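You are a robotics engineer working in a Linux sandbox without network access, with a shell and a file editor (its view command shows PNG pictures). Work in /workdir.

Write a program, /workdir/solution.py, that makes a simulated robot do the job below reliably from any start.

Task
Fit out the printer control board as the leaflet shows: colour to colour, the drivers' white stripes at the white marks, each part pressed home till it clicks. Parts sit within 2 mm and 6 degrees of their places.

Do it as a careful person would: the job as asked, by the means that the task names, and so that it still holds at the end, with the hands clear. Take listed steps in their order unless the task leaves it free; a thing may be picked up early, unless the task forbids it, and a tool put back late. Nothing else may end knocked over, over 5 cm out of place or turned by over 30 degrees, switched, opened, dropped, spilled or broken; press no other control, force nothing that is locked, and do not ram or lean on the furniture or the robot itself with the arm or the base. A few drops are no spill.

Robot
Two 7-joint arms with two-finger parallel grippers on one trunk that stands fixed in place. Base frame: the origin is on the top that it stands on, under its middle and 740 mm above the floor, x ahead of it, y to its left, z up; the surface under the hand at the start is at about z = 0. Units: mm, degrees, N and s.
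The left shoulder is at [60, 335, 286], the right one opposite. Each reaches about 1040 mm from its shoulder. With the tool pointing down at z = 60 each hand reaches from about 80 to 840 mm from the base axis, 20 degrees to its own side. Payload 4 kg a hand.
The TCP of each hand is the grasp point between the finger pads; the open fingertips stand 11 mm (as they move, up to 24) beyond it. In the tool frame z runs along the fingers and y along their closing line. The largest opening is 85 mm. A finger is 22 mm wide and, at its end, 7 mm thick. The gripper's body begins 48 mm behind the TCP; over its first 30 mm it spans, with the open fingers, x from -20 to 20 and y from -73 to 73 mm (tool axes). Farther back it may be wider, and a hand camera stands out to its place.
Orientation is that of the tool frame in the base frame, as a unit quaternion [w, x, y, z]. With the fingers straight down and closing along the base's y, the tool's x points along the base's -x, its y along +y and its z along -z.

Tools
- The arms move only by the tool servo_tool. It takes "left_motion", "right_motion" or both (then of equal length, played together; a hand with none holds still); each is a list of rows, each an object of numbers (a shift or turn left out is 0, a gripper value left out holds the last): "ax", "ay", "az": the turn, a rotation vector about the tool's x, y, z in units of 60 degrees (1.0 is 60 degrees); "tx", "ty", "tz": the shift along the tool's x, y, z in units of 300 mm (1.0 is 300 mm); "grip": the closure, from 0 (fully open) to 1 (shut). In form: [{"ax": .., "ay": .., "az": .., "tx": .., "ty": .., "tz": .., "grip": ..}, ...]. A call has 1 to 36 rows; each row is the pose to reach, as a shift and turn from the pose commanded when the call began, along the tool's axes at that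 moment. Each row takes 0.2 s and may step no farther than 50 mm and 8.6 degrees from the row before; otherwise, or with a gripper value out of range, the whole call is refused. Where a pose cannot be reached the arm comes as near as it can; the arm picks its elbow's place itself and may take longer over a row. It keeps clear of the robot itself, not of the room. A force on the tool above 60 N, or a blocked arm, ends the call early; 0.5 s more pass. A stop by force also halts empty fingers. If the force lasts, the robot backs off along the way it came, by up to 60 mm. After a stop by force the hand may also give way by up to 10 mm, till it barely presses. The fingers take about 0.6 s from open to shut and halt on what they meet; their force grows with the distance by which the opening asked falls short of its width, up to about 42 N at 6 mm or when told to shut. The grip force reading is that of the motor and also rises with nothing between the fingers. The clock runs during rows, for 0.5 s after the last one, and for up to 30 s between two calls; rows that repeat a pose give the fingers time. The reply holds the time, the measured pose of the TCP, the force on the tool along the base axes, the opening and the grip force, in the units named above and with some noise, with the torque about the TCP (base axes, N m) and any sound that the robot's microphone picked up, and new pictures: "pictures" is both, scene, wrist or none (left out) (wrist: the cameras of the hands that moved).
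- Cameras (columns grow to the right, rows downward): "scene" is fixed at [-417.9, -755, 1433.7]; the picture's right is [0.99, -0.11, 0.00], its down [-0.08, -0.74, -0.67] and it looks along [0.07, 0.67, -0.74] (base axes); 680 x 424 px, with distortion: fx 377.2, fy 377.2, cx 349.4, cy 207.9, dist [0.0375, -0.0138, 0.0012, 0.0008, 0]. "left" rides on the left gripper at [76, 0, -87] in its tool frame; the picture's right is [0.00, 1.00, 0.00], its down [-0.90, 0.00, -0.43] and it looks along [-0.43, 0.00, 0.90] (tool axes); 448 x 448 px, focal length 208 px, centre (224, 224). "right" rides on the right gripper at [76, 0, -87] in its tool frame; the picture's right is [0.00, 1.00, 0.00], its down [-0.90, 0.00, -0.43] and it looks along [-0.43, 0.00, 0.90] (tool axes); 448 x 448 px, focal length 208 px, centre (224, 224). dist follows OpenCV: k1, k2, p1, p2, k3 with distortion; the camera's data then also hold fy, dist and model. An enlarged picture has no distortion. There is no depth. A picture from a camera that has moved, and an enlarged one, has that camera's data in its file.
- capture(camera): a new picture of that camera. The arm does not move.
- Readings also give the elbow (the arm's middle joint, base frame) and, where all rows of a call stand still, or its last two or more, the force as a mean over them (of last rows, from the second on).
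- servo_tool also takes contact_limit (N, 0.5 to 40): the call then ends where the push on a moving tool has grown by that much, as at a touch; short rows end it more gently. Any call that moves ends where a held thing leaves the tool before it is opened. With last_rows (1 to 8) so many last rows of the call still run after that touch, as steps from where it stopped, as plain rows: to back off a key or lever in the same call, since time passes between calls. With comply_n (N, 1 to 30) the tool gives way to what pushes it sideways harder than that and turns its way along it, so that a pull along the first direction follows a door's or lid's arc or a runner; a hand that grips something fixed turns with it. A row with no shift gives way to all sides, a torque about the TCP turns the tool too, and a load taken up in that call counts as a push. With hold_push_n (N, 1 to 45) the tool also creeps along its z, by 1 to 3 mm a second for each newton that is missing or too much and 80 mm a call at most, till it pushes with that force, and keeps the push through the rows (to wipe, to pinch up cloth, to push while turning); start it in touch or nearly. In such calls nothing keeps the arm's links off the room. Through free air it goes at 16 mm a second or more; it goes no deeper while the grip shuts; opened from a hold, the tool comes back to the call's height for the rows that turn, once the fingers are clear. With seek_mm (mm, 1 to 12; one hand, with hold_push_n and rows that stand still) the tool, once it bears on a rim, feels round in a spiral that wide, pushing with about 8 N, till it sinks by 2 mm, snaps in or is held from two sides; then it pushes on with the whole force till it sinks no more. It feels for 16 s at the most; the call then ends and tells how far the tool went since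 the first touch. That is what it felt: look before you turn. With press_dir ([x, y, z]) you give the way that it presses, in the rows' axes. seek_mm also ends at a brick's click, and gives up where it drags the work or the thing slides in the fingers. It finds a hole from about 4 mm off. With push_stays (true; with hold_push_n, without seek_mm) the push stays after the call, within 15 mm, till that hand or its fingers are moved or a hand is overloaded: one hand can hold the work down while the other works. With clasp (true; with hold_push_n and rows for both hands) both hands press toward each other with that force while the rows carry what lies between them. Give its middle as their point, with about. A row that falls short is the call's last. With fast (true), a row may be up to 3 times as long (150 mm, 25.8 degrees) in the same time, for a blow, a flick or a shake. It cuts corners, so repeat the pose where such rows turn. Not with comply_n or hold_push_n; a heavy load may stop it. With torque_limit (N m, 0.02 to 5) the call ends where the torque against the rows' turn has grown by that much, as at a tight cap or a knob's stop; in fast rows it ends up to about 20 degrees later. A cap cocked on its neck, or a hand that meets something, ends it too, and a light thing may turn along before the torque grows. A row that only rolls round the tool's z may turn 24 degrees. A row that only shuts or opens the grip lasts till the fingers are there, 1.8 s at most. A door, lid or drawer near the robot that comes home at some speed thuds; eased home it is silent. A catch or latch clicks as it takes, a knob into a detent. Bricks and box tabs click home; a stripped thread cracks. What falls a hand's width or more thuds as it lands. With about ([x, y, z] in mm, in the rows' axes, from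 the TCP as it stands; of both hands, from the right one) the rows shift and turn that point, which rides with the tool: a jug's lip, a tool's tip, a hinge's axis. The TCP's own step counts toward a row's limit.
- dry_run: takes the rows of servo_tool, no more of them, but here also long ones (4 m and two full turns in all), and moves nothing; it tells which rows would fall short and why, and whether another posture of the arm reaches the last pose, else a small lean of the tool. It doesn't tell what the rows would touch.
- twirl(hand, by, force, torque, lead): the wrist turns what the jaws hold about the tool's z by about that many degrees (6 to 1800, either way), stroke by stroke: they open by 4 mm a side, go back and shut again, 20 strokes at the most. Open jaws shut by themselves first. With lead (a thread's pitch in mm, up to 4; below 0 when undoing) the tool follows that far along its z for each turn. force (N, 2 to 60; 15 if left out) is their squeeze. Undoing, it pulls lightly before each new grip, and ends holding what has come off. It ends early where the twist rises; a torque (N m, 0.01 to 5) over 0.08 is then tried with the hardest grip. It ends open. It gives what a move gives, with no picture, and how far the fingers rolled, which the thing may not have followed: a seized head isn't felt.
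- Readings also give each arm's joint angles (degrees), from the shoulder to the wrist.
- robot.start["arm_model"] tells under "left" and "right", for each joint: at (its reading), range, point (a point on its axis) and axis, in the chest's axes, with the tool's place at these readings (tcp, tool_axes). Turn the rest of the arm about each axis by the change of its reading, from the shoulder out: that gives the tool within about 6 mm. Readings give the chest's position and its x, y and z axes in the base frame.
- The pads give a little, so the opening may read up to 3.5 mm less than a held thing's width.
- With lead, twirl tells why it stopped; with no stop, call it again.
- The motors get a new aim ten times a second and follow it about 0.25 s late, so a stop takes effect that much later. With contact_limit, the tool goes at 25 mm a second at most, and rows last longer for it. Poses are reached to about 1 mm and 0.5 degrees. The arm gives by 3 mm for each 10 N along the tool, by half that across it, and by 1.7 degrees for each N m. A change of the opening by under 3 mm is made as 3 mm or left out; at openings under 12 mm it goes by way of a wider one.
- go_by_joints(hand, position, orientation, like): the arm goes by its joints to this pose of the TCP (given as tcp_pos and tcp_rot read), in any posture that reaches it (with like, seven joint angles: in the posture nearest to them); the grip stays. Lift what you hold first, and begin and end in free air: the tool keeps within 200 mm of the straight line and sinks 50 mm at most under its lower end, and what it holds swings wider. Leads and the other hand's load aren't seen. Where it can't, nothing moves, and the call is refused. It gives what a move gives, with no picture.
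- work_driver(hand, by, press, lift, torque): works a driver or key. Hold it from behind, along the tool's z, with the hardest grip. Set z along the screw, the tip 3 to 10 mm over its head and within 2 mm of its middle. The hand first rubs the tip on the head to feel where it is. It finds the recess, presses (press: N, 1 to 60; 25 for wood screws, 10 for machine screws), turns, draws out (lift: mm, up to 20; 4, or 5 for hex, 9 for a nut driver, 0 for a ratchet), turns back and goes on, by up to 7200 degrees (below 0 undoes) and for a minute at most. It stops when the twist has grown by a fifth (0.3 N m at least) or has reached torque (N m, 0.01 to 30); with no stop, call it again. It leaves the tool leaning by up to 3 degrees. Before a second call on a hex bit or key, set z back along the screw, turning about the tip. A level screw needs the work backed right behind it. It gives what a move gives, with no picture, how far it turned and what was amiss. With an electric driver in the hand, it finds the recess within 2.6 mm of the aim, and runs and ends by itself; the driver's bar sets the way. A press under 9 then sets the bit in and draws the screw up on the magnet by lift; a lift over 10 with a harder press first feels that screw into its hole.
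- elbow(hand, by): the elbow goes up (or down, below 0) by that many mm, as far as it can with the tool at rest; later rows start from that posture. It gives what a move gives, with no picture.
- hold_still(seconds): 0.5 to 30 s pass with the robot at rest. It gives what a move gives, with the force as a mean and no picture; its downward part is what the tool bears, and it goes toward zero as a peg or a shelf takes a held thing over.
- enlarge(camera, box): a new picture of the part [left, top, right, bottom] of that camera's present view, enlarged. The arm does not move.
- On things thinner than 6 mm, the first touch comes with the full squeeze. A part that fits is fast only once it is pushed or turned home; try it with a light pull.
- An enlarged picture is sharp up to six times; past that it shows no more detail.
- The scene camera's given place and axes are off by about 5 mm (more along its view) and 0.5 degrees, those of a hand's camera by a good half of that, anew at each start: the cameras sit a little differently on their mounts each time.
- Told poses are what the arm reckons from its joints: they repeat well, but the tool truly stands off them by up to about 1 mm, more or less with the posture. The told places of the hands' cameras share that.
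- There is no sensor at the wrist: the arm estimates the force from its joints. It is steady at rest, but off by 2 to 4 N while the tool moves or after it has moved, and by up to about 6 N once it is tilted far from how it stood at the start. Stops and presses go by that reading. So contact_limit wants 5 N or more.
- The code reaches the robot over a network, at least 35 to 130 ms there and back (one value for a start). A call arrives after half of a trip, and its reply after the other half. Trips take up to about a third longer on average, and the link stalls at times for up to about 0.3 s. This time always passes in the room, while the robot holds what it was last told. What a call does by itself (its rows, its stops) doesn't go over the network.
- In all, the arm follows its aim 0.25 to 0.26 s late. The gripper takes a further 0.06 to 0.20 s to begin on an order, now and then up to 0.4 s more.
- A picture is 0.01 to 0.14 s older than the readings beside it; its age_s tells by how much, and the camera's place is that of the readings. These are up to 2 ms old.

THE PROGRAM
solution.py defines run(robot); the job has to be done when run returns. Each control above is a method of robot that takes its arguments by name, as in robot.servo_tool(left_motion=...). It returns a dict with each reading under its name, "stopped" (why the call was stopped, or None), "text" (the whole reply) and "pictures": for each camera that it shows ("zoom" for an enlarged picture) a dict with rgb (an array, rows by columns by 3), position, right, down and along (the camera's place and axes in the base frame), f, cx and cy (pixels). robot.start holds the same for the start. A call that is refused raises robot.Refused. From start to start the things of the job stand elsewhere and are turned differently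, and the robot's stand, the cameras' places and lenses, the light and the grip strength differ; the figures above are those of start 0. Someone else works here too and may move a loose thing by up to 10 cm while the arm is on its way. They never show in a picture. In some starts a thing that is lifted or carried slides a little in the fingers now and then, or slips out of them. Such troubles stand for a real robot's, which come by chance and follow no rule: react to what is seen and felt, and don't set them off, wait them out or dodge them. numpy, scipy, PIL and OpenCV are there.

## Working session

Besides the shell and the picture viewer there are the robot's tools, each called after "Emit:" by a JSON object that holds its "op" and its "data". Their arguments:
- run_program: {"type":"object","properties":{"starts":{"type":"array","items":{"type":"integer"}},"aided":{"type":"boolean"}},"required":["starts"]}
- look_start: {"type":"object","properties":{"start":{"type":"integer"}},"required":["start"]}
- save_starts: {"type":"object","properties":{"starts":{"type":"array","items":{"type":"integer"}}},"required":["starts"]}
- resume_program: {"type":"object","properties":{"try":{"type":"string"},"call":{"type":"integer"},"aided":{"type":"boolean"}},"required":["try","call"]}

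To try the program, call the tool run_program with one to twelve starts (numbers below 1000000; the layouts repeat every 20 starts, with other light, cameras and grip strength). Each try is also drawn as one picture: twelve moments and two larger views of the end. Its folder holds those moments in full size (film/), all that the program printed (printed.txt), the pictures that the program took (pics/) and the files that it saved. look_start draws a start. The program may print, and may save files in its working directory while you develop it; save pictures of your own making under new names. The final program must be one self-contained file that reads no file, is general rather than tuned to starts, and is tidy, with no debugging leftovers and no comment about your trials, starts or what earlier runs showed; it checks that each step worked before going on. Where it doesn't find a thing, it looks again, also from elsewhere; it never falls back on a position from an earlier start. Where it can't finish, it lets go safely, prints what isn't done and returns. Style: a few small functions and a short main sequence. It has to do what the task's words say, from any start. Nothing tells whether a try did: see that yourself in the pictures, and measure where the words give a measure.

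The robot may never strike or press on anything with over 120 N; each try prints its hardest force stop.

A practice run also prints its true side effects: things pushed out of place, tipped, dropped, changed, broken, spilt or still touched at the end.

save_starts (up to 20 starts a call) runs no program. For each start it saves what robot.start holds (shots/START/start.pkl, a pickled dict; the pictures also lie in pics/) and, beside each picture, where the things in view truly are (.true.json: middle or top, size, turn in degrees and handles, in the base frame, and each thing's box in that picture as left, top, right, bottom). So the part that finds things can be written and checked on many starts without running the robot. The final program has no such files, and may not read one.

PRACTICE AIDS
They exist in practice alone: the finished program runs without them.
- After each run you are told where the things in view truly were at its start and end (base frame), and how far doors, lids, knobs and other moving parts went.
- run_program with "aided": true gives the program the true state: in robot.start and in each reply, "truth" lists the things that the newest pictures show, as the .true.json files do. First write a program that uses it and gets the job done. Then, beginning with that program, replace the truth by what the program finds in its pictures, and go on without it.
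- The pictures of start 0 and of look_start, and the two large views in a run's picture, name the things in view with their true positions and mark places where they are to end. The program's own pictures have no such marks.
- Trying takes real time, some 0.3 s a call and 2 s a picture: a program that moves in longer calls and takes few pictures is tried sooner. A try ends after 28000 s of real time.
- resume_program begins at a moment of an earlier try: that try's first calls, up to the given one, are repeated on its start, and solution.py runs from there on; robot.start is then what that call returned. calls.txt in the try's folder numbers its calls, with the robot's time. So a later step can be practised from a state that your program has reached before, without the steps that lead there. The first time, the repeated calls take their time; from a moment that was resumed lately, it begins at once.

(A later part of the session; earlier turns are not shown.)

```bash
cd /workdir && ls -la . src dev runs && cat src/a_geom.py src/b_shapes.py
```

```text
.:
total 52
drwxr-xr-x  8 agent agent  4096 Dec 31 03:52 .
drwxr-xr-x 22 root  root   4096 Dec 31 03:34 ..
drwxr-xr-x  2 agent agent  4096 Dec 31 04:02 dev
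drwxr-xr-x  2 agent agent  4096 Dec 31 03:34 pics
drwxr-xr-x  8 agent agent  4096 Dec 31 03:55 runs
drwxr-xr-x 22 agent agent  4096 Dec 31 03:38 shots
-rw-r--r--  1 agent agent 19537 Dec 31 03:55 solution.py
drwxr-xr-x  2 agent agent  4096 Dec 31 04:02 src
drwxr-xr-x  3 agent agent  4096 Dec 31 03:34 start0

dev:
total 45600
drwxr-xr-x 2 agent agent    4096 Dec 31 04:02 .
drwxr-xr-x 8 agent agent    4096 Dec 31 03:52 ..
-rw-r--r-- 1 agent agent     416 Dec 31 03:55 dbg.py
-rw-r--r-- 1 agent agent    5964 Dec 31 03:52 edge0.py
-rw-r--r-- 1 agent agent    4308 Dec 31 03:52 geo_board.py
-rw-r--r-- 1 agent agent    5703 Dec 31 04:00 geo_parts.py
-rw-r--r-- 1 agent agent    2052 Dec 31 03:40 lib0.py
-rw-r--r-- 1 agent agent 2546459 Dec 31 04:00 m.png
-rw-r--r-- 1 agent agent 1499546 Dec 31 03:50 m2.png
-rw-r--r-- 1 agent agent 2194699 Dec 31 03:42 m3.png
-rw-r--r-- 1 agent agent 3247194 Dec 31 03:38 m_a0.png
-rw-r--r-- 1 agent agent 3175579 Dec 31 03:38 m_a1.png
-rw-r--r-- 1 agent agent 3202625 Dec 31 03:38 m_b0.png
-rw-r--r-- 1 agent agent 3013607 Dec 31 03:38 m_b1.png
-rw-r--r-- 1 agent agent     688 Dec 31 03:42 mm.py
-rw-r--r-- 1 agent agent     604 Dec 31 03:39 mont.py
-rw-r--r-- 1 agent agent  762308 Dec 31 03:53 o0.png
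-rw-r--r-- 1 agent agent  771038 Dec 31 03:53 o1.png
-rw-r--r-- 1 agent agent  767892 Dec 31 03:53 o2.png
-rw-r--r-- 1 agent agent  849458 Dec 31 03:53 o3.png
-rw-r--r-- 1 agent agent  537349 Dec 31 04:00 o_drv0.png
-rw-r--r-- 1 agent agent  564372 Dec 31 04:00 o_drv1.png
-rw-r--r-- 1 agent agent  556316 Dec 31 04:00 o_drv2.png
-rw-r--r-- 1 agent agent  535629 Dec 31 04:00 o_drv3.png
-rw-r--r-- 1 agent agent  691865 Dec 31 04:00 o_fan0.png
-rw-r--r-- 1 agent agent  631018 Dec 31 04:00 o_fan1.png
-rw-r--r-- 1 agent agent  641018 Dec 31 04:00 o_fan10.png
-rw-r--r-- 1 agent agent  654248 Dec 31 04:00 o_fan11.png
-rw-r--r-- 1 agent agent  696861 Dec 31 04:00 o_fan12.png
-rw-r--r-- 1 agent agent  659261 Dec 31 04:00 o_fan13.png
-rw-r--r-- 1 agent agent  656232 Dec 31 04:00 o_fan14.png
-rw-r--r-- 1 agent agent  651563 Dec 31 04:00 o_fan2.png
-rw-r--r-- 1 agent agent  690897 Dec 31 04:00 o_fan3.png
-rw-r--r-- 1 agent agent  655498 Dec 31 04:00 o_fan4.png
-rw-r--r-- 1 agent agent  655432 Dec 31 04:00 o_fan5.png
-rw-r--r-- 1 agent agent  798960 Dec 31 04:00 o_fan6.png
-rw-r--r-- 1 agent agent  641804 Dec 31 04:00 o_fan7.png
-rw-r--r-- 1 agent agent  706461 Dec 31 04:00 o_fan8.png
-rw-r--r-- 1 agent agent  672003 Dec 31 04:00 o_fan9.png
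-rw-r--r-- 1 agent agent  563082 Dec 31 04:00 o_fuse0.png
-rw-r--r-- 1 agent agent  604331 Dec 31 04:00 o_fuse1.png
-rw-r--r-- 1 agent agent  578435 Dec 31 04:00 o_fuse2.png
-rw-r--r-- 1 agent agent  591621 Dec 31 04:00 o_gtb0.png
-rw-r--r-- 1 agent agent  616620 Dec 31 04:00 o_gtb1.png
-rw-r--r-- 1 agent agent  582905 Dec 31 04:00 o_gtb2.png
-rw-r--r-- 1 agent agent  597249 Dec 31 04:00 o_hs0.png
-rw-r--r-- 1 agent agent  675778 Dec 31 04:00 o_hs1.png
-rw-r--r-- 1 agent agent  660548 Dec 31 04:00 o_hs2.png
-rw-r--r-- 1 agent agent  704523 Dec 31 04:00 o_hs3.png
-rw-r--r-- 1 agent agent  650734 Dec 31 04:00 o_hs4.png
-rw-r--r-- 1 agent agent  639762 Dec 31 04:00 o_otb0.png
-rw-r--r-- 1 agent agent  632889 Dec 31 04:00 o_otb1.png
-rw-r--r-- 1 agent agent  624359 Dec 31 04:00 o_otb2.png
-rw-r--r-- 1 agent agent  629802 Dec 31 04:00 o_otb3.png
-rw-r--r-- 1 agent agent  598370 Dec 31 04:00 o_radio0.png
-rw-r--r-- 1 agent agent  562492 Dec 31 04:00 o_radio1.png
-rw-r--r-- 1 agent agent  551924 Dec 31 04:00 o_radio2.png
-rw-r--r-- 1 agent agent  554919 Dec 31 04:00 o_radio3.png
-rw-r--r-- 1 agent agent  577256 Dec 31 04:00 o_radio4.png
-rw-r--r-- 1 agent agent     809 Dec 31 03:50 rect.py
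-rw-r--r-- 1 agent agent     694 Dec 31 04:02 t_spot.py
-rw-r--r-- 1 agent agent     723 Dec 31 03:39 tr.py

runs:
total 32
drwxr-xr-x 8 agent agent 4096 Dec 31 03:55 .
drwxr-xr-x 8 agent agent 4096 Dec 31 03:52 ..
drwxr-xr-x 3 agent agent 4096 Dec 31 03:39 002_start1
drwxr-xr-x 4 agent agent 4096 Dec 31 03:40 003_start1
drwxr-xr-x 4 agent agent 4096 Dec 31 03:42 004_start1
drwxr-xr-x 4 agent agent 4096 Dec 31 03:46 005_start1
drwxr-xr-x 4 agent agent 4096 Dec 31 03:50 006_start1
drwxr-xr-x 4 agent agent 4096 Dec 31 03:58 007_start1

src:
total 48
drwxr-xr-x 2 agent agent  4096 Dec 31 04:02 .
drwxr-xr-x 8 agent agent  4096 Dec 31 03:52 ..
-rw-r--r-- 1 agent agent  1086 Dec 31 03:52 a_geom.py
-rw-r--r-- 1 agent agent  8770 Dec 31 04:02 b_shapes.py
-rw-r--r-- 1 agent agent 10442 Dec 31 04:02 c_vision.py
-rw-r--r-- 1 agent agent 10910 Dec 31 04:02 d_arm.py
import itertools

import cv2
import numpy as np
from scipy.optimize import least_squares
from scipy.spatial.transform import Rotation


# ---------------------------------------------------------------- poses (4 x 4 matrices, mm and degrees)

def pose(at=(0, 0, 0), turn=(0, 0, 0)):
    """A pose from a place and a rotation vector."""
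    T = np.eye(4)
    T[:3, :3] = cv2.Rodrigues(np.radians(np.array(turn, float)))[0]
    T[:3, 3] = at
    return T


def turn_of(T):
    return Rotation.from_matrix(T[:3, :3]).as_rotvec(degrees=True)


def inv(T):
    out = np.eye(4)
    out[:3, :3] = T[:3, :3].T
    out[:3, 3] = -T[:3, :3].T @ T[:3, 3]
    return out


def apply(T, points):
    return np.asarray(points, float) @ T[:3, :3].T + T[:3, 3]


def shifted(T, by):
    return pose(by) @ T


def gap(A, B):
    """Distance and angle between two poses."""
    return np.linalg.norm(A[:3, 3] - B[:3, 3]), np.linalg.norm(turn_of(inv(A) @ B))


def wrap(angle):
    return (angle + 180) % 360 - 180


def unit(v):
    return v / np.maximum(np.linalg.norm(v, axis=-1, keepdims=True), 1e-9)


# ---------------------------------------------------------------- shapes of the things

UP = np.array([0, 0, 1.0])


class Shape:
    """A body as boxes, with points along the edges that a camera can see of it."""

    def __init__(self, spacing=0.8):
        self.spacing = spacing
        self.boxes = np.zeros((0, 2, 3))
        self.edges = np.zeros((0, 13))  # point, tangent, the two faces' normals, rounding
        self.skins = []  # corners, normal (of a flat patch), whether it has the part's colour

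    def line(self, a, b, n1, n2, radius=0.0):
        length = np.linalg.norm(b - a)
        count = int(np.clip(round(length / self.spacing) - 1, 1, 40))
        s = (np.arange(count)[:, None] + 1) / (count + 1)
        rest = np.r_[(b - a) / length, n1, n2, radius]
        self.edges = np.vstack([self.edges, np.c_[a + s * (b - a), np.tile(rest, (count, 1))]])

    def box(self, x, y, z, size, coloured=False, radius=0.0, edges="all"):
        """A box with its middle at x, y, from z upward; edges: 'all', 'upper', 'top' or None."""
        half = np.array(size, float) / 2
        mid = np.array([x, y, z + half[2]])
        self.boxes = np.concatenate([self.boxes, [[mid - half, mid + half]]])
        if coloured is not None:
            self.skins.append((corners(self.boxes[-1:]), None, coloured))
        E = np.eye(3)
        for (i, j, k), sj, sk in itertools.product(((0, 1, 2), (1, 2, 0), (2, 0, 1)), (-1, 1), (-1, 1)):
            n1, n2 = sj * E[j], sk * E[k]
            if edges and (n1 + n2)[2] >= {"all": -1, "upper": 0, "top": 1}[edges]:
                at = mid + (n1 + n2) * (half - radius)
                self.line(at - E[i] * (half - radius), at + E[i] * (half - radius), n1, n2, radius)

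    def patch(self, mid, size, normal=UP):
        """A rectangle of another colour on a face."""
        mid, normal = np.array(mid, float), np.array(normal, float)
        u, v = (np.eye(3)[i] * size[k] / 2 for k, i in enumerate(np.flatnonzero(normal == 0)))
        ring = [mid - u - v, mid + u - v, mid + u + v, mid - u + v]
        self.skins.append((np.array(ring), normal, False))
        for a, b in zip(ring, ring[1:] + ring[:1]):
            self.line(a, b, normal, normal)

    def circle(self, x, y, z, r):
        """A disc of another colour on a top face."""
        a = np.linspace(0, 2 * np.pi, int(2 * np.pi * r / self.spacing), endpoint=False)
        out, up = np.c_[np.cos(a), np.sin(a), 0 * a], np.tile(UP, (len(a), 1))
        self.skins.append((out * r + [x, y, z], UP, False))
        self.edges = np.vstack([self.edges, np.c_[out * r + [x, y, z], np.cross(up, out), up, up, 0 * a]])


def corners(boxes):
    return boxes[:, list(itertools.product((0, 1), repeat=3)), np.arange(3)].reshape(-1, 3)


def driver_shape():
    s = Shape()
    for x in (-6.35, 6.35):
        s.box(x, 0, 6, (2.54, 20.32, 2.5))
        for i in range(8):
            s.box(x, (i - 3.5) * 2.54, 0, (0.8, 0.8, 6), coloured=None)
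    s.box(0, 0, 8.5, (15.24, 20.32, 1.6), True, 0.1)
    s.patch((0, 8.45, 10.12), (14.6, 3))
    s.patch((0, -2, 10.12), (8.1, 8.1))
    return s


def heatsink_shape():
    s = Shape(1.0)
    s.box(0, 0, 0, (13, 13, 2), None)
    for x, y in itertools.product((-5.5, -1.83, 1.83, 5.5), repeat=2):
        s.box(x, y, 2, (2, 2, 10), None, edges="upper" if max(abs(x), abs(y)) > 5 else "top")
    s.skins.append((corners(np.array([[(-6.3, -6.3, 0), (6.3, 6.3, 11.5)]])), None, True))
    return s


def fuse_shape():
    s = Shape(0.6)
    for y in (-4.65, 4.65):
        s.box(0, y, 0, (0.8, 5.2, 6.5))
    s.box(0, 0, 6.5, (5, 19, 12.5), True, 0.5)
    return s


def block_shape(poles):
    s = Shape()
    s.box(0, 0, 0, (5.08 * poles, 7, 8.5), True, 0.6)
    s.box(0, 0, 8, (5.08 * poles, 13, 12), True, 0.4)
    for x in (np.arange(poles) - (poles - 1) / 2) * 5.08:
        s.circle(x, 0, 20.02, 1.7)
        s.patch((x, -6.52, 12.5), (3, 3.6), (0, -1, 0))
    return s


def radio_shape():
    s = Shape()
    s.box(0, 0, 0, (10, 3, 6.5), edges=None)
    s.box(0, 0, 6.5, (12, 6, 2.5), edges=None)
    s.box(0, 0, 9, (18, 24, 1.6), True, 0.2)
    s.box(0, 0, 10.6, (15, 16, 3.2), False, 0.3, "upper")
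    return s


def fan_shape():
    s = Shape(1.5)
    s.box(0, 0, 0, (88, 44, 12), True)
    for side in (-1, 1):
        s.patch((side * 22, 0, 12.02), (39, 39))
        s.box(side * 53, 0, 0, (18, 14, 5), True, edges="top")
        s.box(side * 70, 0, 0, (12.5, 12.5, 7.9), None, edges=None)
        s.circle(side * 70, 0, 8, 8.7)
        ring = s.skins.pop()[0]
        s.skins.append((np.vstack([ring, ring * [1, 1, 0]]), None, True))
        s.circle(side * 70, 0, 8.02, 3.9)
    return s


PCB, RIM = 14.6, 23.05
DRIVER_PLACES = {"red": -42, "green": -14, "blue": 14, "yellow": 42}
SOCKETS = [(colour, x + d, 28, (4.7, 22.9), (2.7, 20.9)) for colour, x in DRIVER_PLACES.items() for d in (-6.35, 6.35)] + [
    ("green", -64, -30, (25, 11.7), (22.5, 9.15)), ("orange", -28, -30, (19.9, 11.7), (17.4, 9.15)),
    ("red", 4, -30, (6.9, 20.7), (3.1, 16.9)), ("blue", 30, -30, (6.9, 20.7), (3.1, 16.9)),
    (None, 64, -30, (14.3, 7.3), (12.1, 5.1))]


def board_shape():
    s = Shape(2.0)
    s.box(0, 0, 0, (220, 150, 8), None, edges=None)
    s.box(0, 0, 8, (170, 110, PCB - 8), None, edges="top")
    for colour, x, y, outer, mouth in SOCKETS:
        s.box(x, y, PCB, (*outer, RIM - PCB), colour, edges="upper")
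        s.patch((x, y, RIM), mouth)
    for x in DRIVER_PLACES.values():
        s.patch((x, 43.5, PCB), (16.1, 3.1))
        s.box(x, 7, PCB, (5, 5, 6.3), None, edges=None)
        s.circle(x, 7, 21, 2.65)
    for side in (-1, 1):
        s.box(side * 70, 28, PCB, (13, 13, 25.8), None, edges=None)
        s.box(side * 70, 28, 40.6, (6.5, 6.5, 9.9), None, edges=None)
        s.circle(side * 70, 28, 40.55, 6.6)
        s.circle(side * 70, 28, 50.55, 2.5)
        s.circle(side * 80, 50, 16.5, 2.5)
        s.circle(side * 80, -50, 16.5, 2.5)
    s.box(-72, -4, PCB, (12, 12, 6.9), None, edges="upper")
    s.box(79, -4, PCB, (12, 9, 3.25), None, edges="top")
    s.box(0, -7, PCB, (14, 14, 1.3), None, edges="top")
    return s


def tray_shape(holders):
    """A wooden parts board with its black holders."""
    s = Shape(3.0)
    s.box(0, 0, 0, (170, 220, 8), edges="top")
    for x, y, size in holders:
        s.box(x, y, 8, size, edges="top")
    return s


BOARD = board_shape()
TRAYS = [tray_shape([(x, y, (8, 18, 7.5)) for x in (-40, 40) for y in (-75, -25)]),
         tray_shape([(60, -70, (7.5, 21, 8)), (30, -70, (7.5, 21, 8)), (-45, -75, (26, 13, 8)), (-45, -25, (21, 13, 8)),
                     (40, -18, (17.7, 10.3, 8))])]
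SIDES = [(0, 0, 0), (180, 0, 0), (90, 0, 0), (-90, 0, 0), (0, 90, 0), (0, -90, 0)]


class Part:
    """A part: its shape, its seat on the board, and where it is believed to be."""

    def __init__(self, colour, kind, shape, seat, travel, body, turns, rests):
        self.name, self.colour, self.kind, self.shape = f"{colour} {kind}", colour, kind, shape
        self.seat = pose(seat)
        self.travel = travel  # from the mouth of its socket to home
        self.body = np.array([(-body[0] / 2, -body[1] / 2, body[2]), (body[0] / 2, body[1] / 2, body[3])])  # where it is gripped
        self.turns = [pose(turn=(0, 0, a)) for a in range(0, 360, 360 // turns)]  # turns that leave it the same
        self.rests = [pose(turn=turn) for turn in rests]  # the ways it can lie
        points = corners(shape.boxes)
        self.middle = (points.min(0) + points.max(0)) / 2
        self.radius = np.linalg.norm(points - self.middle, axis=1).max()
        self.T, self.fitted = None, False

    def centre(self):
        return apply(self.T, self.middle)


def leaflet_parts():
    """The parts in the order of the leaflet's steps."""
    drivers = [Part(c, "driver", driver_shape(), (x, 28, RIM - 6), 6, (15.24, 20.32, 6, 10.1), 1, SIDES)
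               for c, x in DRIVER_PLACES.items()]
    heatsinks = [Part(c, "heatsink", heatsink_shape(), (x, 26, RIM + 4.1), 0, (13, 13, 0, 12), 4, SIDES[:3])
                 for c, x in DRIVER_PLACES.items()]
    fuses = [Part(c, "fuse", fuse_shape(), (x, -30, RIM - 6.5), 6.5, (5, 19, 6.5, 19), 2, SIDES[:3] + SIDES[4:5])
             for c, x in (("red", 4), ("blue", 30))]
    blocks = [Part(c, "terminal block", block_shape(poles), (x, -30, RIM - 8), 8, (5.08 * poles, 13, 8, 20), 1, SIDES)
              for c, x, poles in (("green", -64, 4), ("orange", -28, 3))]
    radio = Part("purple", "radio module", radio_shape(), (64, -30, RIM - 6.5), 6.5, (18, 24, 9, 10.6), 2,
                 SIDES[:2] + [(41, 0, 0), (0, 66, 0)])
    fan = Part("teal", "fan bridge", fan_shape(), (0, 28, 40.6), 10, (88, 44, 0, 12), 2, SIDES[:3])
    return drivers + heatsinks + fuses + blocks + [radio, fan]
```

```bash
cd /workdir && cat src/c_vision.py
```

```text
# ---------------------------------------------------------------- pictures

# hue range and least saturation, once the table is made grey
COLOURS = {"red": (-18, 9, 0.25), "orange": (10, 27, 0.58), "wood": (22, 42, 0.25), "yellow": (41, 66, 0.35),
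           "green": (100, 158, 0.25), "teal": (163, 195, 0.28), "blue": (200, 238, 0.25), "purple": (246, 300, 0.2)}


def table_white(rgb):
    """The colour of the grey table: the commonest pale colour in a wide picture."""
    pixels = cv2.blur(np.asarray(rgb, np.float32), (5, 5))[::3, ::3].reshape(-1, 3)
    pixels = pixels[(pixels.min(1) > 50) & (pixels.min(1) > 0.65 * pixels.max(1))]
    tint = pixels / pixels.mean(1, keepdims=True)
    white = np.median(tint, axis=0)
    for width in (0.08, 0.04, 0.03):
        white = np.average(tint, axis=0, weights=np.exp(-((tint - white) ** 2).sum(1) / width ** 2) + 1e-9)
    return white


def hidden(points, eye, boxes, slack=0.1):
    """Which points do the boxes hide from the eye (all in the boxes' frame)?"""
    ray = eye - points
    ray = np.where(np.abs(ray) < 1e-6, 1e-6, ray)[:, None]
    a, b = (boxes[:, 0] + slack - points[:, None]) / ray, (boxes[:, 1] - slack - points[:, None]) / ray
    near, far = np.minimum(a, b).max(2), np.maximum(a, b).min(2)
    return ((near < far) & (far > 0) & (near < 1)).any(1)


class View:
    """A picture with its camera's pose T, and the bodies that stand in the way."""

    def __init__(self, picture, T, white, blockers=()):
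        self.rgb, self.T, self.blockers = np.asarray(picture["rgb"]), T, list(blockers)
        self.f, self.c = picture["f"], np.array([picture["cx"], picture["cy"]]) - 0.5
        self.soft = cv2.GaussianBlur(self.rgb.astype(np.float32), (0, 0), 0.8)
        self.hsv = cv2.cvtColor(self.soft / white.astype(np.float32), cv2.COLOR_RGB2HSV)

    def project(self, points):
        p = (points - self.T[:3, 3]) @ self.T[:3, :3]
        return self.c + self.f * p[..., :2] / np.maximum(p[..., 2:], 1)

    def ray(self, uv):
        return unit(np.insert((np.asarray(uv) - self.c) / self.f, 2, 1, axis=-1) @ self.T[:3, :3].T)

    def on_plane(self, uv, z):
        ray = self.ray(uv)
        return self.T[:3, 3] + ray * (z - self.T[2, 3]) / np.minimum(ray[..., 2:], -0.05)

    def pixel_size(self, point):
        return (point - self.T[:3, 3]) @ self.T[:3, 2] / self.f

    def inside(self, uv, margin=0):
        return ((uv >= margin) & (uv <= np.array(self.rgb.shape[1::-1]) - 1 - margin)).all(-1)

    def shows(self, points):
        seen = self.inside(self.project(points), 4)
        for boxes, B in self.blockers:
            seen &= ~hidden(apply(inv(B), points), apply(inv(B), self.T[:3, 3]), boxes)
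        return seen

    def mask(self, colour):
        """From 0 to 1, how surely each pixel has this colour."""
        low, high, saturation = COLOURS[colour]
        hue, sat, value = cv2.split(self.hsv)
        within = (high - low) / 2 - np.abs(wrap(hue - (low + high) / 2))
        return np.clip(np.minimum.reduce([within / 4, (sat - saturation) / 0.12, (sat * value - 9) / 6]) + 0.5, 0, 1)

    def from_above(self, image, centre, half, step, z):
        """The image laid on the level z: rows run along the base's x, columns along its y."""
        x, y = np.mgrid[-half:half:step, -half:half:step]
        return sample(image, self.project(np.stack([x + centre[0], y + centre[1], 0 * x + z], -1)), cv2.BORDER_CONSTANT)

    def outline(self, shape, T):
        """The edge points of a shape that show in this view: body points, pixels, normals in the picture."""
        eye = apply(inv(T), self.T[:3, 3])
        core, tangent, n1, n2, radius = np.split(shape.edges, [3, 6, 9, 12], axis=1)
        ray = unit(eye - core)
        f1, f2 = (ray * n1).sum(1), (ray * n2).sum(1)
        side = unit(np.cross(ray, tangent))
        side *= np.sign((side * (n1 + n2)).sum(1))[:, None]
        points = core + radius * np.where((np.minimum(f1, f2) > 0)[:, None], unit(n1 + n2), side)
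        keep = np.flatnonzero((np.maximum(f1, f2) > 0.05) & self.shows(apply(T, points)))
        keep = keep[~hidden((core + radius * (n1 + n2))[keep], eye, shape.boxes)]
        uv = self.project(apply(T, points[keep]))
        along = self.project(apply(T, points[keep] + 0.1 * tangent[keep])) - uv
        return points[keep], uv, unit(along)[:, ::-1] * [1, -1]

    def find_edges(self, uv, normal, reach):
        """For each edge point, how far along its normal the picture has an edge, and a weight."""
        if not len(uv):
            return np.zeros(0), np.zeros(0)
        s = np.arange(-2 * reach - 3, 2 * reach + 4) / 2
        line = uv[:, None] + s[:, None] * normal[:, None]
        along = normal[:, None, ::-1] * [1.2, -1.2]
        colour = sum(sample(self.soft, line + k * along) for k in (-1, 0, 1)) / 3
        step, s = np.linalg.norm(colour[:, 2:] - colour[:, :-2], axis=2), s[2:-2]
        peak = (step[:, 1:-1] >= step[:, :-2]) & (step[:, 1:-1] >= step[:, 2:])
        k = np.argmax(peak * np.sqrt(step[:, 1:-1]) * np.exp(-0.5 * (s / reach) ** 2), axis=1)
        a, b, c = (step[np.arange(len(k)), k + d] for d in range(3))
        offset = s[k] + np.clip(0.25 * (a - c) / np.minimum(a - 2 * b + c, -1e-3), -0.25, 0.25)
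        return offset, peak.any(1) * np.clip((b - 2) / 6, 0, 1)

    def paint(self, shape, T, origin=0, scale=1, size=None, colour=True):
        """Where a shape would show this colour."""
        canvas = np.zeros(size or self.rgb.shape[:2], np.uint8)
        eye = apply(inv(T), self.T[:3, 3])
        layers = [(np.abs(eye[2] - ring[:, 2].mean()) if normal is None else -1, i) for i, (ring, normal, _) in enumerate(shape.skins)
                  if normal is None or (eye - ring[0]) @ normal > 0]
        for _, i in sorted(layers, reverse=True):
            ring, _, paint = shape.skins[i]
            uv = np.round((self.project(apply(T, ring)) - origin) * scale * 16).astype(np.int32)
            cv2.fillConvexPoly(canvas, cv2.convexHull(uv), int(paint == colour), cv2.LINE_8, 4)
        return canvas


def sample(image, uv, border=cv2.BORDER_REPLICATE):
    uv = uv.astype(np.float32)
    return cv2.remap(image, uv[..., 0], uv[..., 1], cv2.INTER_LINEAR, borderMode=border)


def nudged(T, x, pivot, axes=np.eye(3)):
    """The pose T, shifted by x[:3] and turned by x[3:] about the pivot, along the given axes."""
    return pose(pivot + axes @ x[:3], axes @ x[3:]) @ pose(-pivot) @ T


def fit(shape, T, views, spread, prior=None, axes=np.eye(3), reaches=(5, 3, 2, 2)):
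    """Refine a pose by the shape's edges; spread tells how far it may lie from the prior (3 shifts, 3 turns)."""
    prior = T if prior is None else prior
    middle = shape.edges[:, :3].mean(0)
    pivot = apply(prior, middle)
    x = np.r_[axes.T @ (apply(T, middle) - pivot), axes.T @ turn_of(T @ inv(prior))]
    for reach in reaches:
        found = []
        for view in views:
            points, uv, normal = view.outline(shape, nudged(prior, x, pivot, axes))
            offset, weight = view.find_edges(uv, normal, reach)
            found.append((view, points, uv + offset[:, None] * normal, normal, weight))

        def misses(x):
            T = nudged(prior, x, pivot, axes)
            return np.concatenate([((view.project(apply(T, p)) - uv) * n).sum(1) for view, p, uv, n, _ in found])

        slope = np.stack([misses(x + 0.01 * e) - misses(x) for e in np.eye(6)], 1) / 0.01
        stiffness = np.diag(4 / np.square(spread, dtype=float))
        for _ in range(4):
            miss = misses(x)
            weight = np.concatenate([f[4] for f in found]) / (1 + (miss / (0.3 * reach)) ** 2) ** 2
            x = x - np.linalg.solve(slope.T * weight @ slope + stiffness, slope.T @ (weight * miss) + stiffness @ x)
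    return nudged(prior, x, pivot, axes)


def edge_match(shape, T, views):
    """The share of the shape's visible edge points that lie on edges of the pictures."""
    hits = []
    for view in views:
        offset, weight = view.find_edges(*view.outline(shape, T)[1:], 3)
        hits.append(weight * np.exp(-0.5 * (offset / 0.8) ** 2))
    hits = np.concatenate(hits)
    return hits.sum() / (len(hits) + 5)


def search(shape, T, view, span, turns=(0,), axis=UP):
    """The pose within span mm across the view, and among the turns about the axis, whose edges match best."""
    pivot = apply(T, shape.edges[:, :3].mean(0))
    size = view.pixel_size(pivot)
    gx, gy = (cv2.Sobel(view.soft, -1, *d) / 4 for d in ((1, 0), (0, 1)))
    pad = int(span / size) + 2
    maps = [np.linalg.norm(gx * np.cos(a) + gy * np.sin(a), axis=2) for a in np.arange(12) * np.pi / 12]
    maps = np.array([cv2.GaussianBlur(np.pad(np.sqrt(np.minimum(m, 50)), pad + 1), (0, 0), 0.8) for m in maps])
    du, dv = np.mgrid[-pad:pad + 1:1 + pad // 25, -pad:pad + 1:1 + pad // 25].reshape(2, -1)
    best = (0, T)
    for turn in turns:
        turned = nudged(T, np.r_[0, 0, 0, axis * turn], pivot)
        _, uv, normal = view.outline(shape, turned)
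        every = slice(None, None, 1 + len(uv) // 700)
        u, v = np.round(uv[every].T).astype(int) + pad + 1
        way = np.round(np.arctan2(normal[every, 1], normal[every, 0]) * 12 / np.pi).astype(int) % 12
        score = maps[way, v + dv[:, None], u + du[:, None]].sum(1) / (len(u) + 5)
        k = np.argmax(score)
        if score[k] > best[0]:
            best = (score[k], shifted(turned, view.T[:3, :2] @ [du[k], dv[k]] * size))
    return best[1]


def spot_board(view):
    """A rough pose of the control board from the pattern of its coloured sockets, and how well that matches."""
    centre, half, step = view.T[:2, 3], 500, 2.5
    maps = {colour: np.minimum(cv2.GaussianBlur(view.from_above(view.mask(colour), centre, half, step, RIM), (0, 0), 1.5), 0.4)
            for colour in ("red", "green", "blue", "yellow", "orange")}
    best = (0, None)
    for yaw in range(0, 360, 3):
        total = 0
        for colour, x, y, _, mouth in SOCKETS[:-1]:
            for at in {(x, y - mouth[1] / 2), (x, y + mouth[1] / 2)}:
                dx, dy, _ = np.round(apply(pose(turn=(0, 0, yaw)), (*at, 0)) / step).astype(int)
                total = total + maps[colour][40 + dx:dx - 40, 40 + dy:dy - 40] / (0.4 * 24)
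        i, j = np.unravel_index(np.argmax(total), total.shape)
        if total[i, j] > best[0]:
            best = (total[i, j], pose((*(centre - half + step * np.array([i + 40, j + 40])), 0), (0, 0, yaw)))
    return best
```

```bash
cd /workdir && cat src/d_arm.py
```

```text
# ---------------------------------------------------------------- arms

DOWN = pose(turn=(0, 180, 0))
MOUNT = pose((76.35, 0, -87), (0, -25.5, 0)) @ pose(turn=(0, 0, 90))
TABLE_CLEAR = 68


class Setback(Exception):
    """A step did not work; the caller looks again and retries."""


def tool_pose(at, yaw, lean=(0, 0, 0)):
    """The tool pointing down, leaned (about y: above 0 lifts the camera), then turned about the vertical."""
    return pose(at, (0, 0, yaw)) @ pose(turn=lean) @ DOWN


def yaw_and_lean(T):
    x, y, z, w = Rotation.from_matrix((T @ DOWN)[:3, :3]).as_quat()
    yaw = wrap(np.degrees(2 * np.arctan2(z, w)))
    return yaw, turn_of(pose(turn=(0, 0, -yaw)) @ T @ DOWN)


def tip_length(width):
    """How far the fingertips stand beyond the TCP."""
    return np.interp(width, [0, 12, 17, 25, 34, 51, 68, 85], [24.1, 24.5, 24.4, 24, 23.2, 20.8, 16.8, 11])


def hand_boxes(width):
    """The hand as boxes in the tool frame; the first four are the fingers."""
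    t, w = tip_length(width), width / 2
    boxes = []
    for s in (-1, 1):
        boxes += [[(-11, s * w, t - 38), (11, s * (w + 7), t)], [(-8, s * (w + 7), t - 44), (8, s * (w + 14), t - 6)]]
    for s in (-1, 1):
        boxes += [[(-16, s * w, t - 58), (16, s * (w + 28), t - 39)], [(-19, s * w / 2, t - 76), (19, s * (w + 42), t - 58)]]
    boxes += [[(-20, -73, -110), (20, 73, -48)], [(-55, -40, -150), (40, 40, -86)], [(40, -16, -130), (102, 16, -83)],
              [(40, -46, -185), (85, 46, -135)], [(-48, -48, -360), (48, 48, -150)]]
    return np.sort(np.array(boxes, float), axis=1)


def clearance(boxes, T, bodies):
    """The least gap (below 0: overlap) between boxes at pose T and the boxes of the bodies."""
    least = 1e3
    mid, half = boxes.mean(1), (boxes[:, 1] - boxes[:, 0]) / 2
    for others, B in bodies:
        rel = inv(B) @ T
        A = rel[:3, :3].T
        crossed = (A[:, None, [1, 2, 0]] * np.eye(3)[:, [2, 0, 1]] - A[:, None, [2, 0, 1]] * np.eye(3)[:, [1, 2, 0]]).reshape(9, 3)
        axes = unit(np.vstack([np.eye(3), A, crossed[np.linalg.norm(crossed, axis=1) > 0.05]])).T
        apart = np.abs((apply(rel, mid) @ axes)[:, None] - others.mean(1) @ axes)
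        span = (half @ np.abs(A @ axes))[:, None] + (others[:, 1] - others[:, 0]) / 2 @ np.abs(axes)
        least = min(least, (apart - span).max(2).min())
    return least


def between(stations, step, turn):
    """Poses along stations given as (x, y, z, yaw, lean vector), at most step and turn apart."""
    poses = []
    for a, b in zip(stations, stations[1:]):
        d = b - a
        count = int(np.ceil(max(np.linalg.norm(d[:3]) / step, np.linalg.norm(d[3:]) / turn, 1e-6)))
        poses += [tool_pose(s[:3], s[3], s[4:]) for s in a + d * np.arange(1, count + 1)[:, None] / count]
    return poses


def station(T):
    yaw, lean = yaw_and_lean(T)
    return np.r_[T[:3, 3], yaw, lean]


class Arm:
    """One arm with its hand and camera."""

    def __init__(self, robot, side):
        self.robot, self.side = robot, side
        start = robot.start
        points = np.array(start["arm_model"][side]["point"]) + start["chest position"]
        self.shoulder = points[1]
        self.upper, self.fore = np.linalg.norm(points[3] - points[1]), np.linalg.norm(points[5] - points[3])
        self.hand = np.linalg.norm(np.array(start["arm_model"][side]["tcp"]) + start["chest position"] - points[5])
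        self.mirror = 1 if start["arm_model"][side]["axis"][0][2] > 0 else -1
        self.read(start)
        self.aim = self.home = self.tool
        self.mount = MOUNT
        self.lens = start["pictures"][side]
        self.white = table_white(self.lens["rgb"])
        self.load = np.zeros((0, 2, 3))
        self.pushing = False

    def read(self, reply):
        w, x, y, z = reply[self.side + "_tcp_rot"]
        self.tool = pose(reply[self.side + "_tcp_pos"], Rotation.from_quat([x, y, z, w]).as_rotvec(degrees=True))
        self.width = reply[self.side + "_grip_width"]
        self.force = np.array(reply[self.side + "_wrist_force"])
        self.joints = np.array(reply[self.side + "_joint angles"])
        self.elbow = np.array(reply[self.side + "_elbow"])
        self.reply = reply

    def rows(self, poses):
        rows, last = [], np.zeros(3)
        for T in poses:
            step = inv(self.aim) @ T
            turn = turn_of(step)
            turn = min((turn, turn - 360 * unit(turn)), key=lambda option: np.linalg.norm(option - last))
            rows.append(dict(zip(("tx", "ty", "tz", "ax", "ay", "az"), map(float, np.r_[step[:3, 3] / 300, turn / 60]))))
            last = turn
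        return rows

    def play(self, poses, opening=None, **options):
        """Run the tool through these poses; True if nothing stopped it."""
        for i in range(0, len(poses), 20):
            rows = self.rows(poses[i:i + 20])
            if opening is not None:
                rows = [dict(row, grip=float(np.clip(1 - opening / 85, 0, 1))) for row in rows]
            self.read(self.robot.servo_tool(**{self.side + "_motion": rows}, **options))
            self.aim = poses[i:i + 20][-1]
            distance, angle = gap(self.aim, self.tool)
            if self.reply["stopped"] or distance > 3 or angle > 2:
                self.aim = self.tool
                return False
            if not options and not self.pushing:
                self.aim = shifted(self.aim, 0.25 * (self.tool - self.aim)[:3, 3])
        return True

    def move(self, T, step=40.0, settle=0, **options):
        """Go straight to a pose near by."""
        a, b = station(self.aim), station(T)
        b[3] = a[3] + wrap(b[3] - a[3])
        return self.play(between([a, b], step, 8) + [T] * settle, **options)

    def grip(self, opening):
        self.play([self.aim], opening=opening)

    def boxes(self):
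        return np.concatenate([hand_boxes(self.width), self.load])

    def strain(self, T):
        """0 where the arm reaches this pose with ease, 1 and more where it cannot."""
        wrist = apply(T, (0, 0, -self.hand))
        d = np.linalg.norm(wrist - self.shoulder)
        ahead = unit(wrist - self.shoulder)
        along = (d * d + self.upper ** 2 - self.fore ** 2) / (2 * d)
        elbow = self.shoulder + along * ahead + np.sqrt(max(self.upper ** 2 - along ** 2, 0)) * unit([0, 0, 1] - ahead[2] * ahead)
        bend = np.degrees(np.arccos(np.clip(unit(wrist - elbow) @ T[:3, 2], -1, 1)))
        column = np.linalg.norm((apply(T, [(0, 0, 0), (0, 0, -150), (0, 0, -300), (60, 0, -110)]) - self.shoulder)[:, :2], axis=1).min()
        return max(0, (300 - d) / 45, (d - 660) / 55, (bend - 90) / 22, (190 - column) / 60)

    def winding(self, T):
        """The tool's yaw from the arm's own heading; the last joint allows about 0 to 360 degrees of it."""
        x, y, _ = apply(T, (0, 0, -self.hand)) - self.shoulder
        return (yaw_and_lean(T)[0] - np.degrees(np.arctan2(y, x))) % 360

    def can_follow(self, stations):
        poses = between(stations, 150, 35)
        reply = self.robot.dry_run(**{self.side + "_motion": self.rows(poses[:36])})
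        return not reply.get(self.side + " hand would fall short")

    def routes(self, T, bodies):
        """Ways to T that rise over the things on the table, cross and come down."""
        a, b = station(self.aim), station(T)
        points = corners(self.boxes())
        short = wrap(b[3] - a[3])
        for extra, upright, turn in itertools.product((0, 70, 150), (False, True), (short, short - np.sign(short) * 360)):
            b[3] = a[3] + turn
            a2, b2 = a.copy(), b.copy()
            for s, at in ((a2, self.aim), (b2, T)):
                s[2] = max(s[2], TABLE_CLEAR + extra - (points @ at[2, :3]).min())
            a3, b3 = (s * [1, 1, 1, 1, 0, 0, 0] for s in (a2, b2))
            cross = [a2, a3, b3, b2] if upright else [a2, b2]
            if all(clearance(self.boxes(), P, bodies) > 8 for P in between(cross, 40, 15)):
                yield [a] + cross + [b.copy()]

    def travel(self, T, bodies, opening=None):
        """Go to T without touching the bodies."""
        for fresh in (False, True):
            for stations in itertools.islice(self.routes(T, bodies), 8):
                if self.can_follow(stations):
                    if self.play(between(stations, 45, 8) + [T], opening=opening):
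                        return
                    raise Setback(f"the {self.side} arm was stopped on its way")
            if not fresh:
                self.change_posture(T)
        raise Setback(f"the {self.side} arm finds no way")

    def change_posture(self, T):
        """High over the table, take the plain elbow-up posture that suits the goal T."""
        self.move(shifted(self.aim, (0, 0, max(0, 230 - self.aim[2, 3]))))
        out = (T[:3, 3] - self.shoulder)[:2]
        at = np.r_[self.shoulder[:2] + unit(out) * np.clip(np.linalg.norm(out), 330, 480), 260]
        goal = tool_pose(at, yaw_and_lean(T)[0])
        like = [self.mirror * np.degrees(np.arctan2(out[1], out[0])), 20, 0, 95, 0, 65, self.mirror * (self.winding(T) - 180)]
        x, y, z, w = Rotation.from_matrix(goal[:3, :3]).as_quat()
        try:
            self.read(self.robot.go_by_joints(hand=self.side, position=at.tolist(), orientation=[float(v) for v in (w, x, y, z)],
                                              like=[float(np.clip(v, -170, 170)) for v in like]))
        except self.robot.Refused:
            return
        self.aim = self.tool

    def viewpoint(self, target, distance, yaw, lean=0, above=10):
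        """The tool pose that shows the target from that distance, so many degrees above the picture's middle."""
        T = tool_pose((0, 0, 0), yaw, (0, lean, 0))
        a = np.radians(above)
        return shifted(T, target - apply(T @ self.mount, distance * np.array([0, -np.sin(a), np.cos(a)])))

    def view(self, picture):
        """A view from the present pose; the picture's axes tell the tool's turn more finely than the readings."""
        axes = Rotation.from_matrix(np.array([picture[k] for k in ("right", "down", "along")]).T).as_matrix()
        self.tool = self.tool.copy()
        self.tool[:3, :3] = axes @ MOUNT[:3, :3].T
        return View(picture, self.tool @ self.mount, self.white, [(hand_boxes(self.width)[:9], self.tool)])

    def zoom(self, target, radius):
        """An enlarged picture of a ball around the target."""
        x, y, z = apply(inv(self.tool @ self.mount), target)
        size = np.array(np.shape(self.lens["rgb"])[1::-1])
        half = np.clip(self.lens["f"] * radius * np.linalg.norm([x, y, z]) / z ** 2, size[0] / 12, size.min() / 2.05)
        u, v = np.clip(self.lens["f"] * np.array([x, y]) / z + [self.lens["cx"], self.lens["cy"]], half, size - half)
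        box = [float(b) for b in (u - half, v - half, u + half, v + half)]
        return self.view(self.robot.enlarge(camera=self.side, box=box)["pictures"]["zoom"])
```

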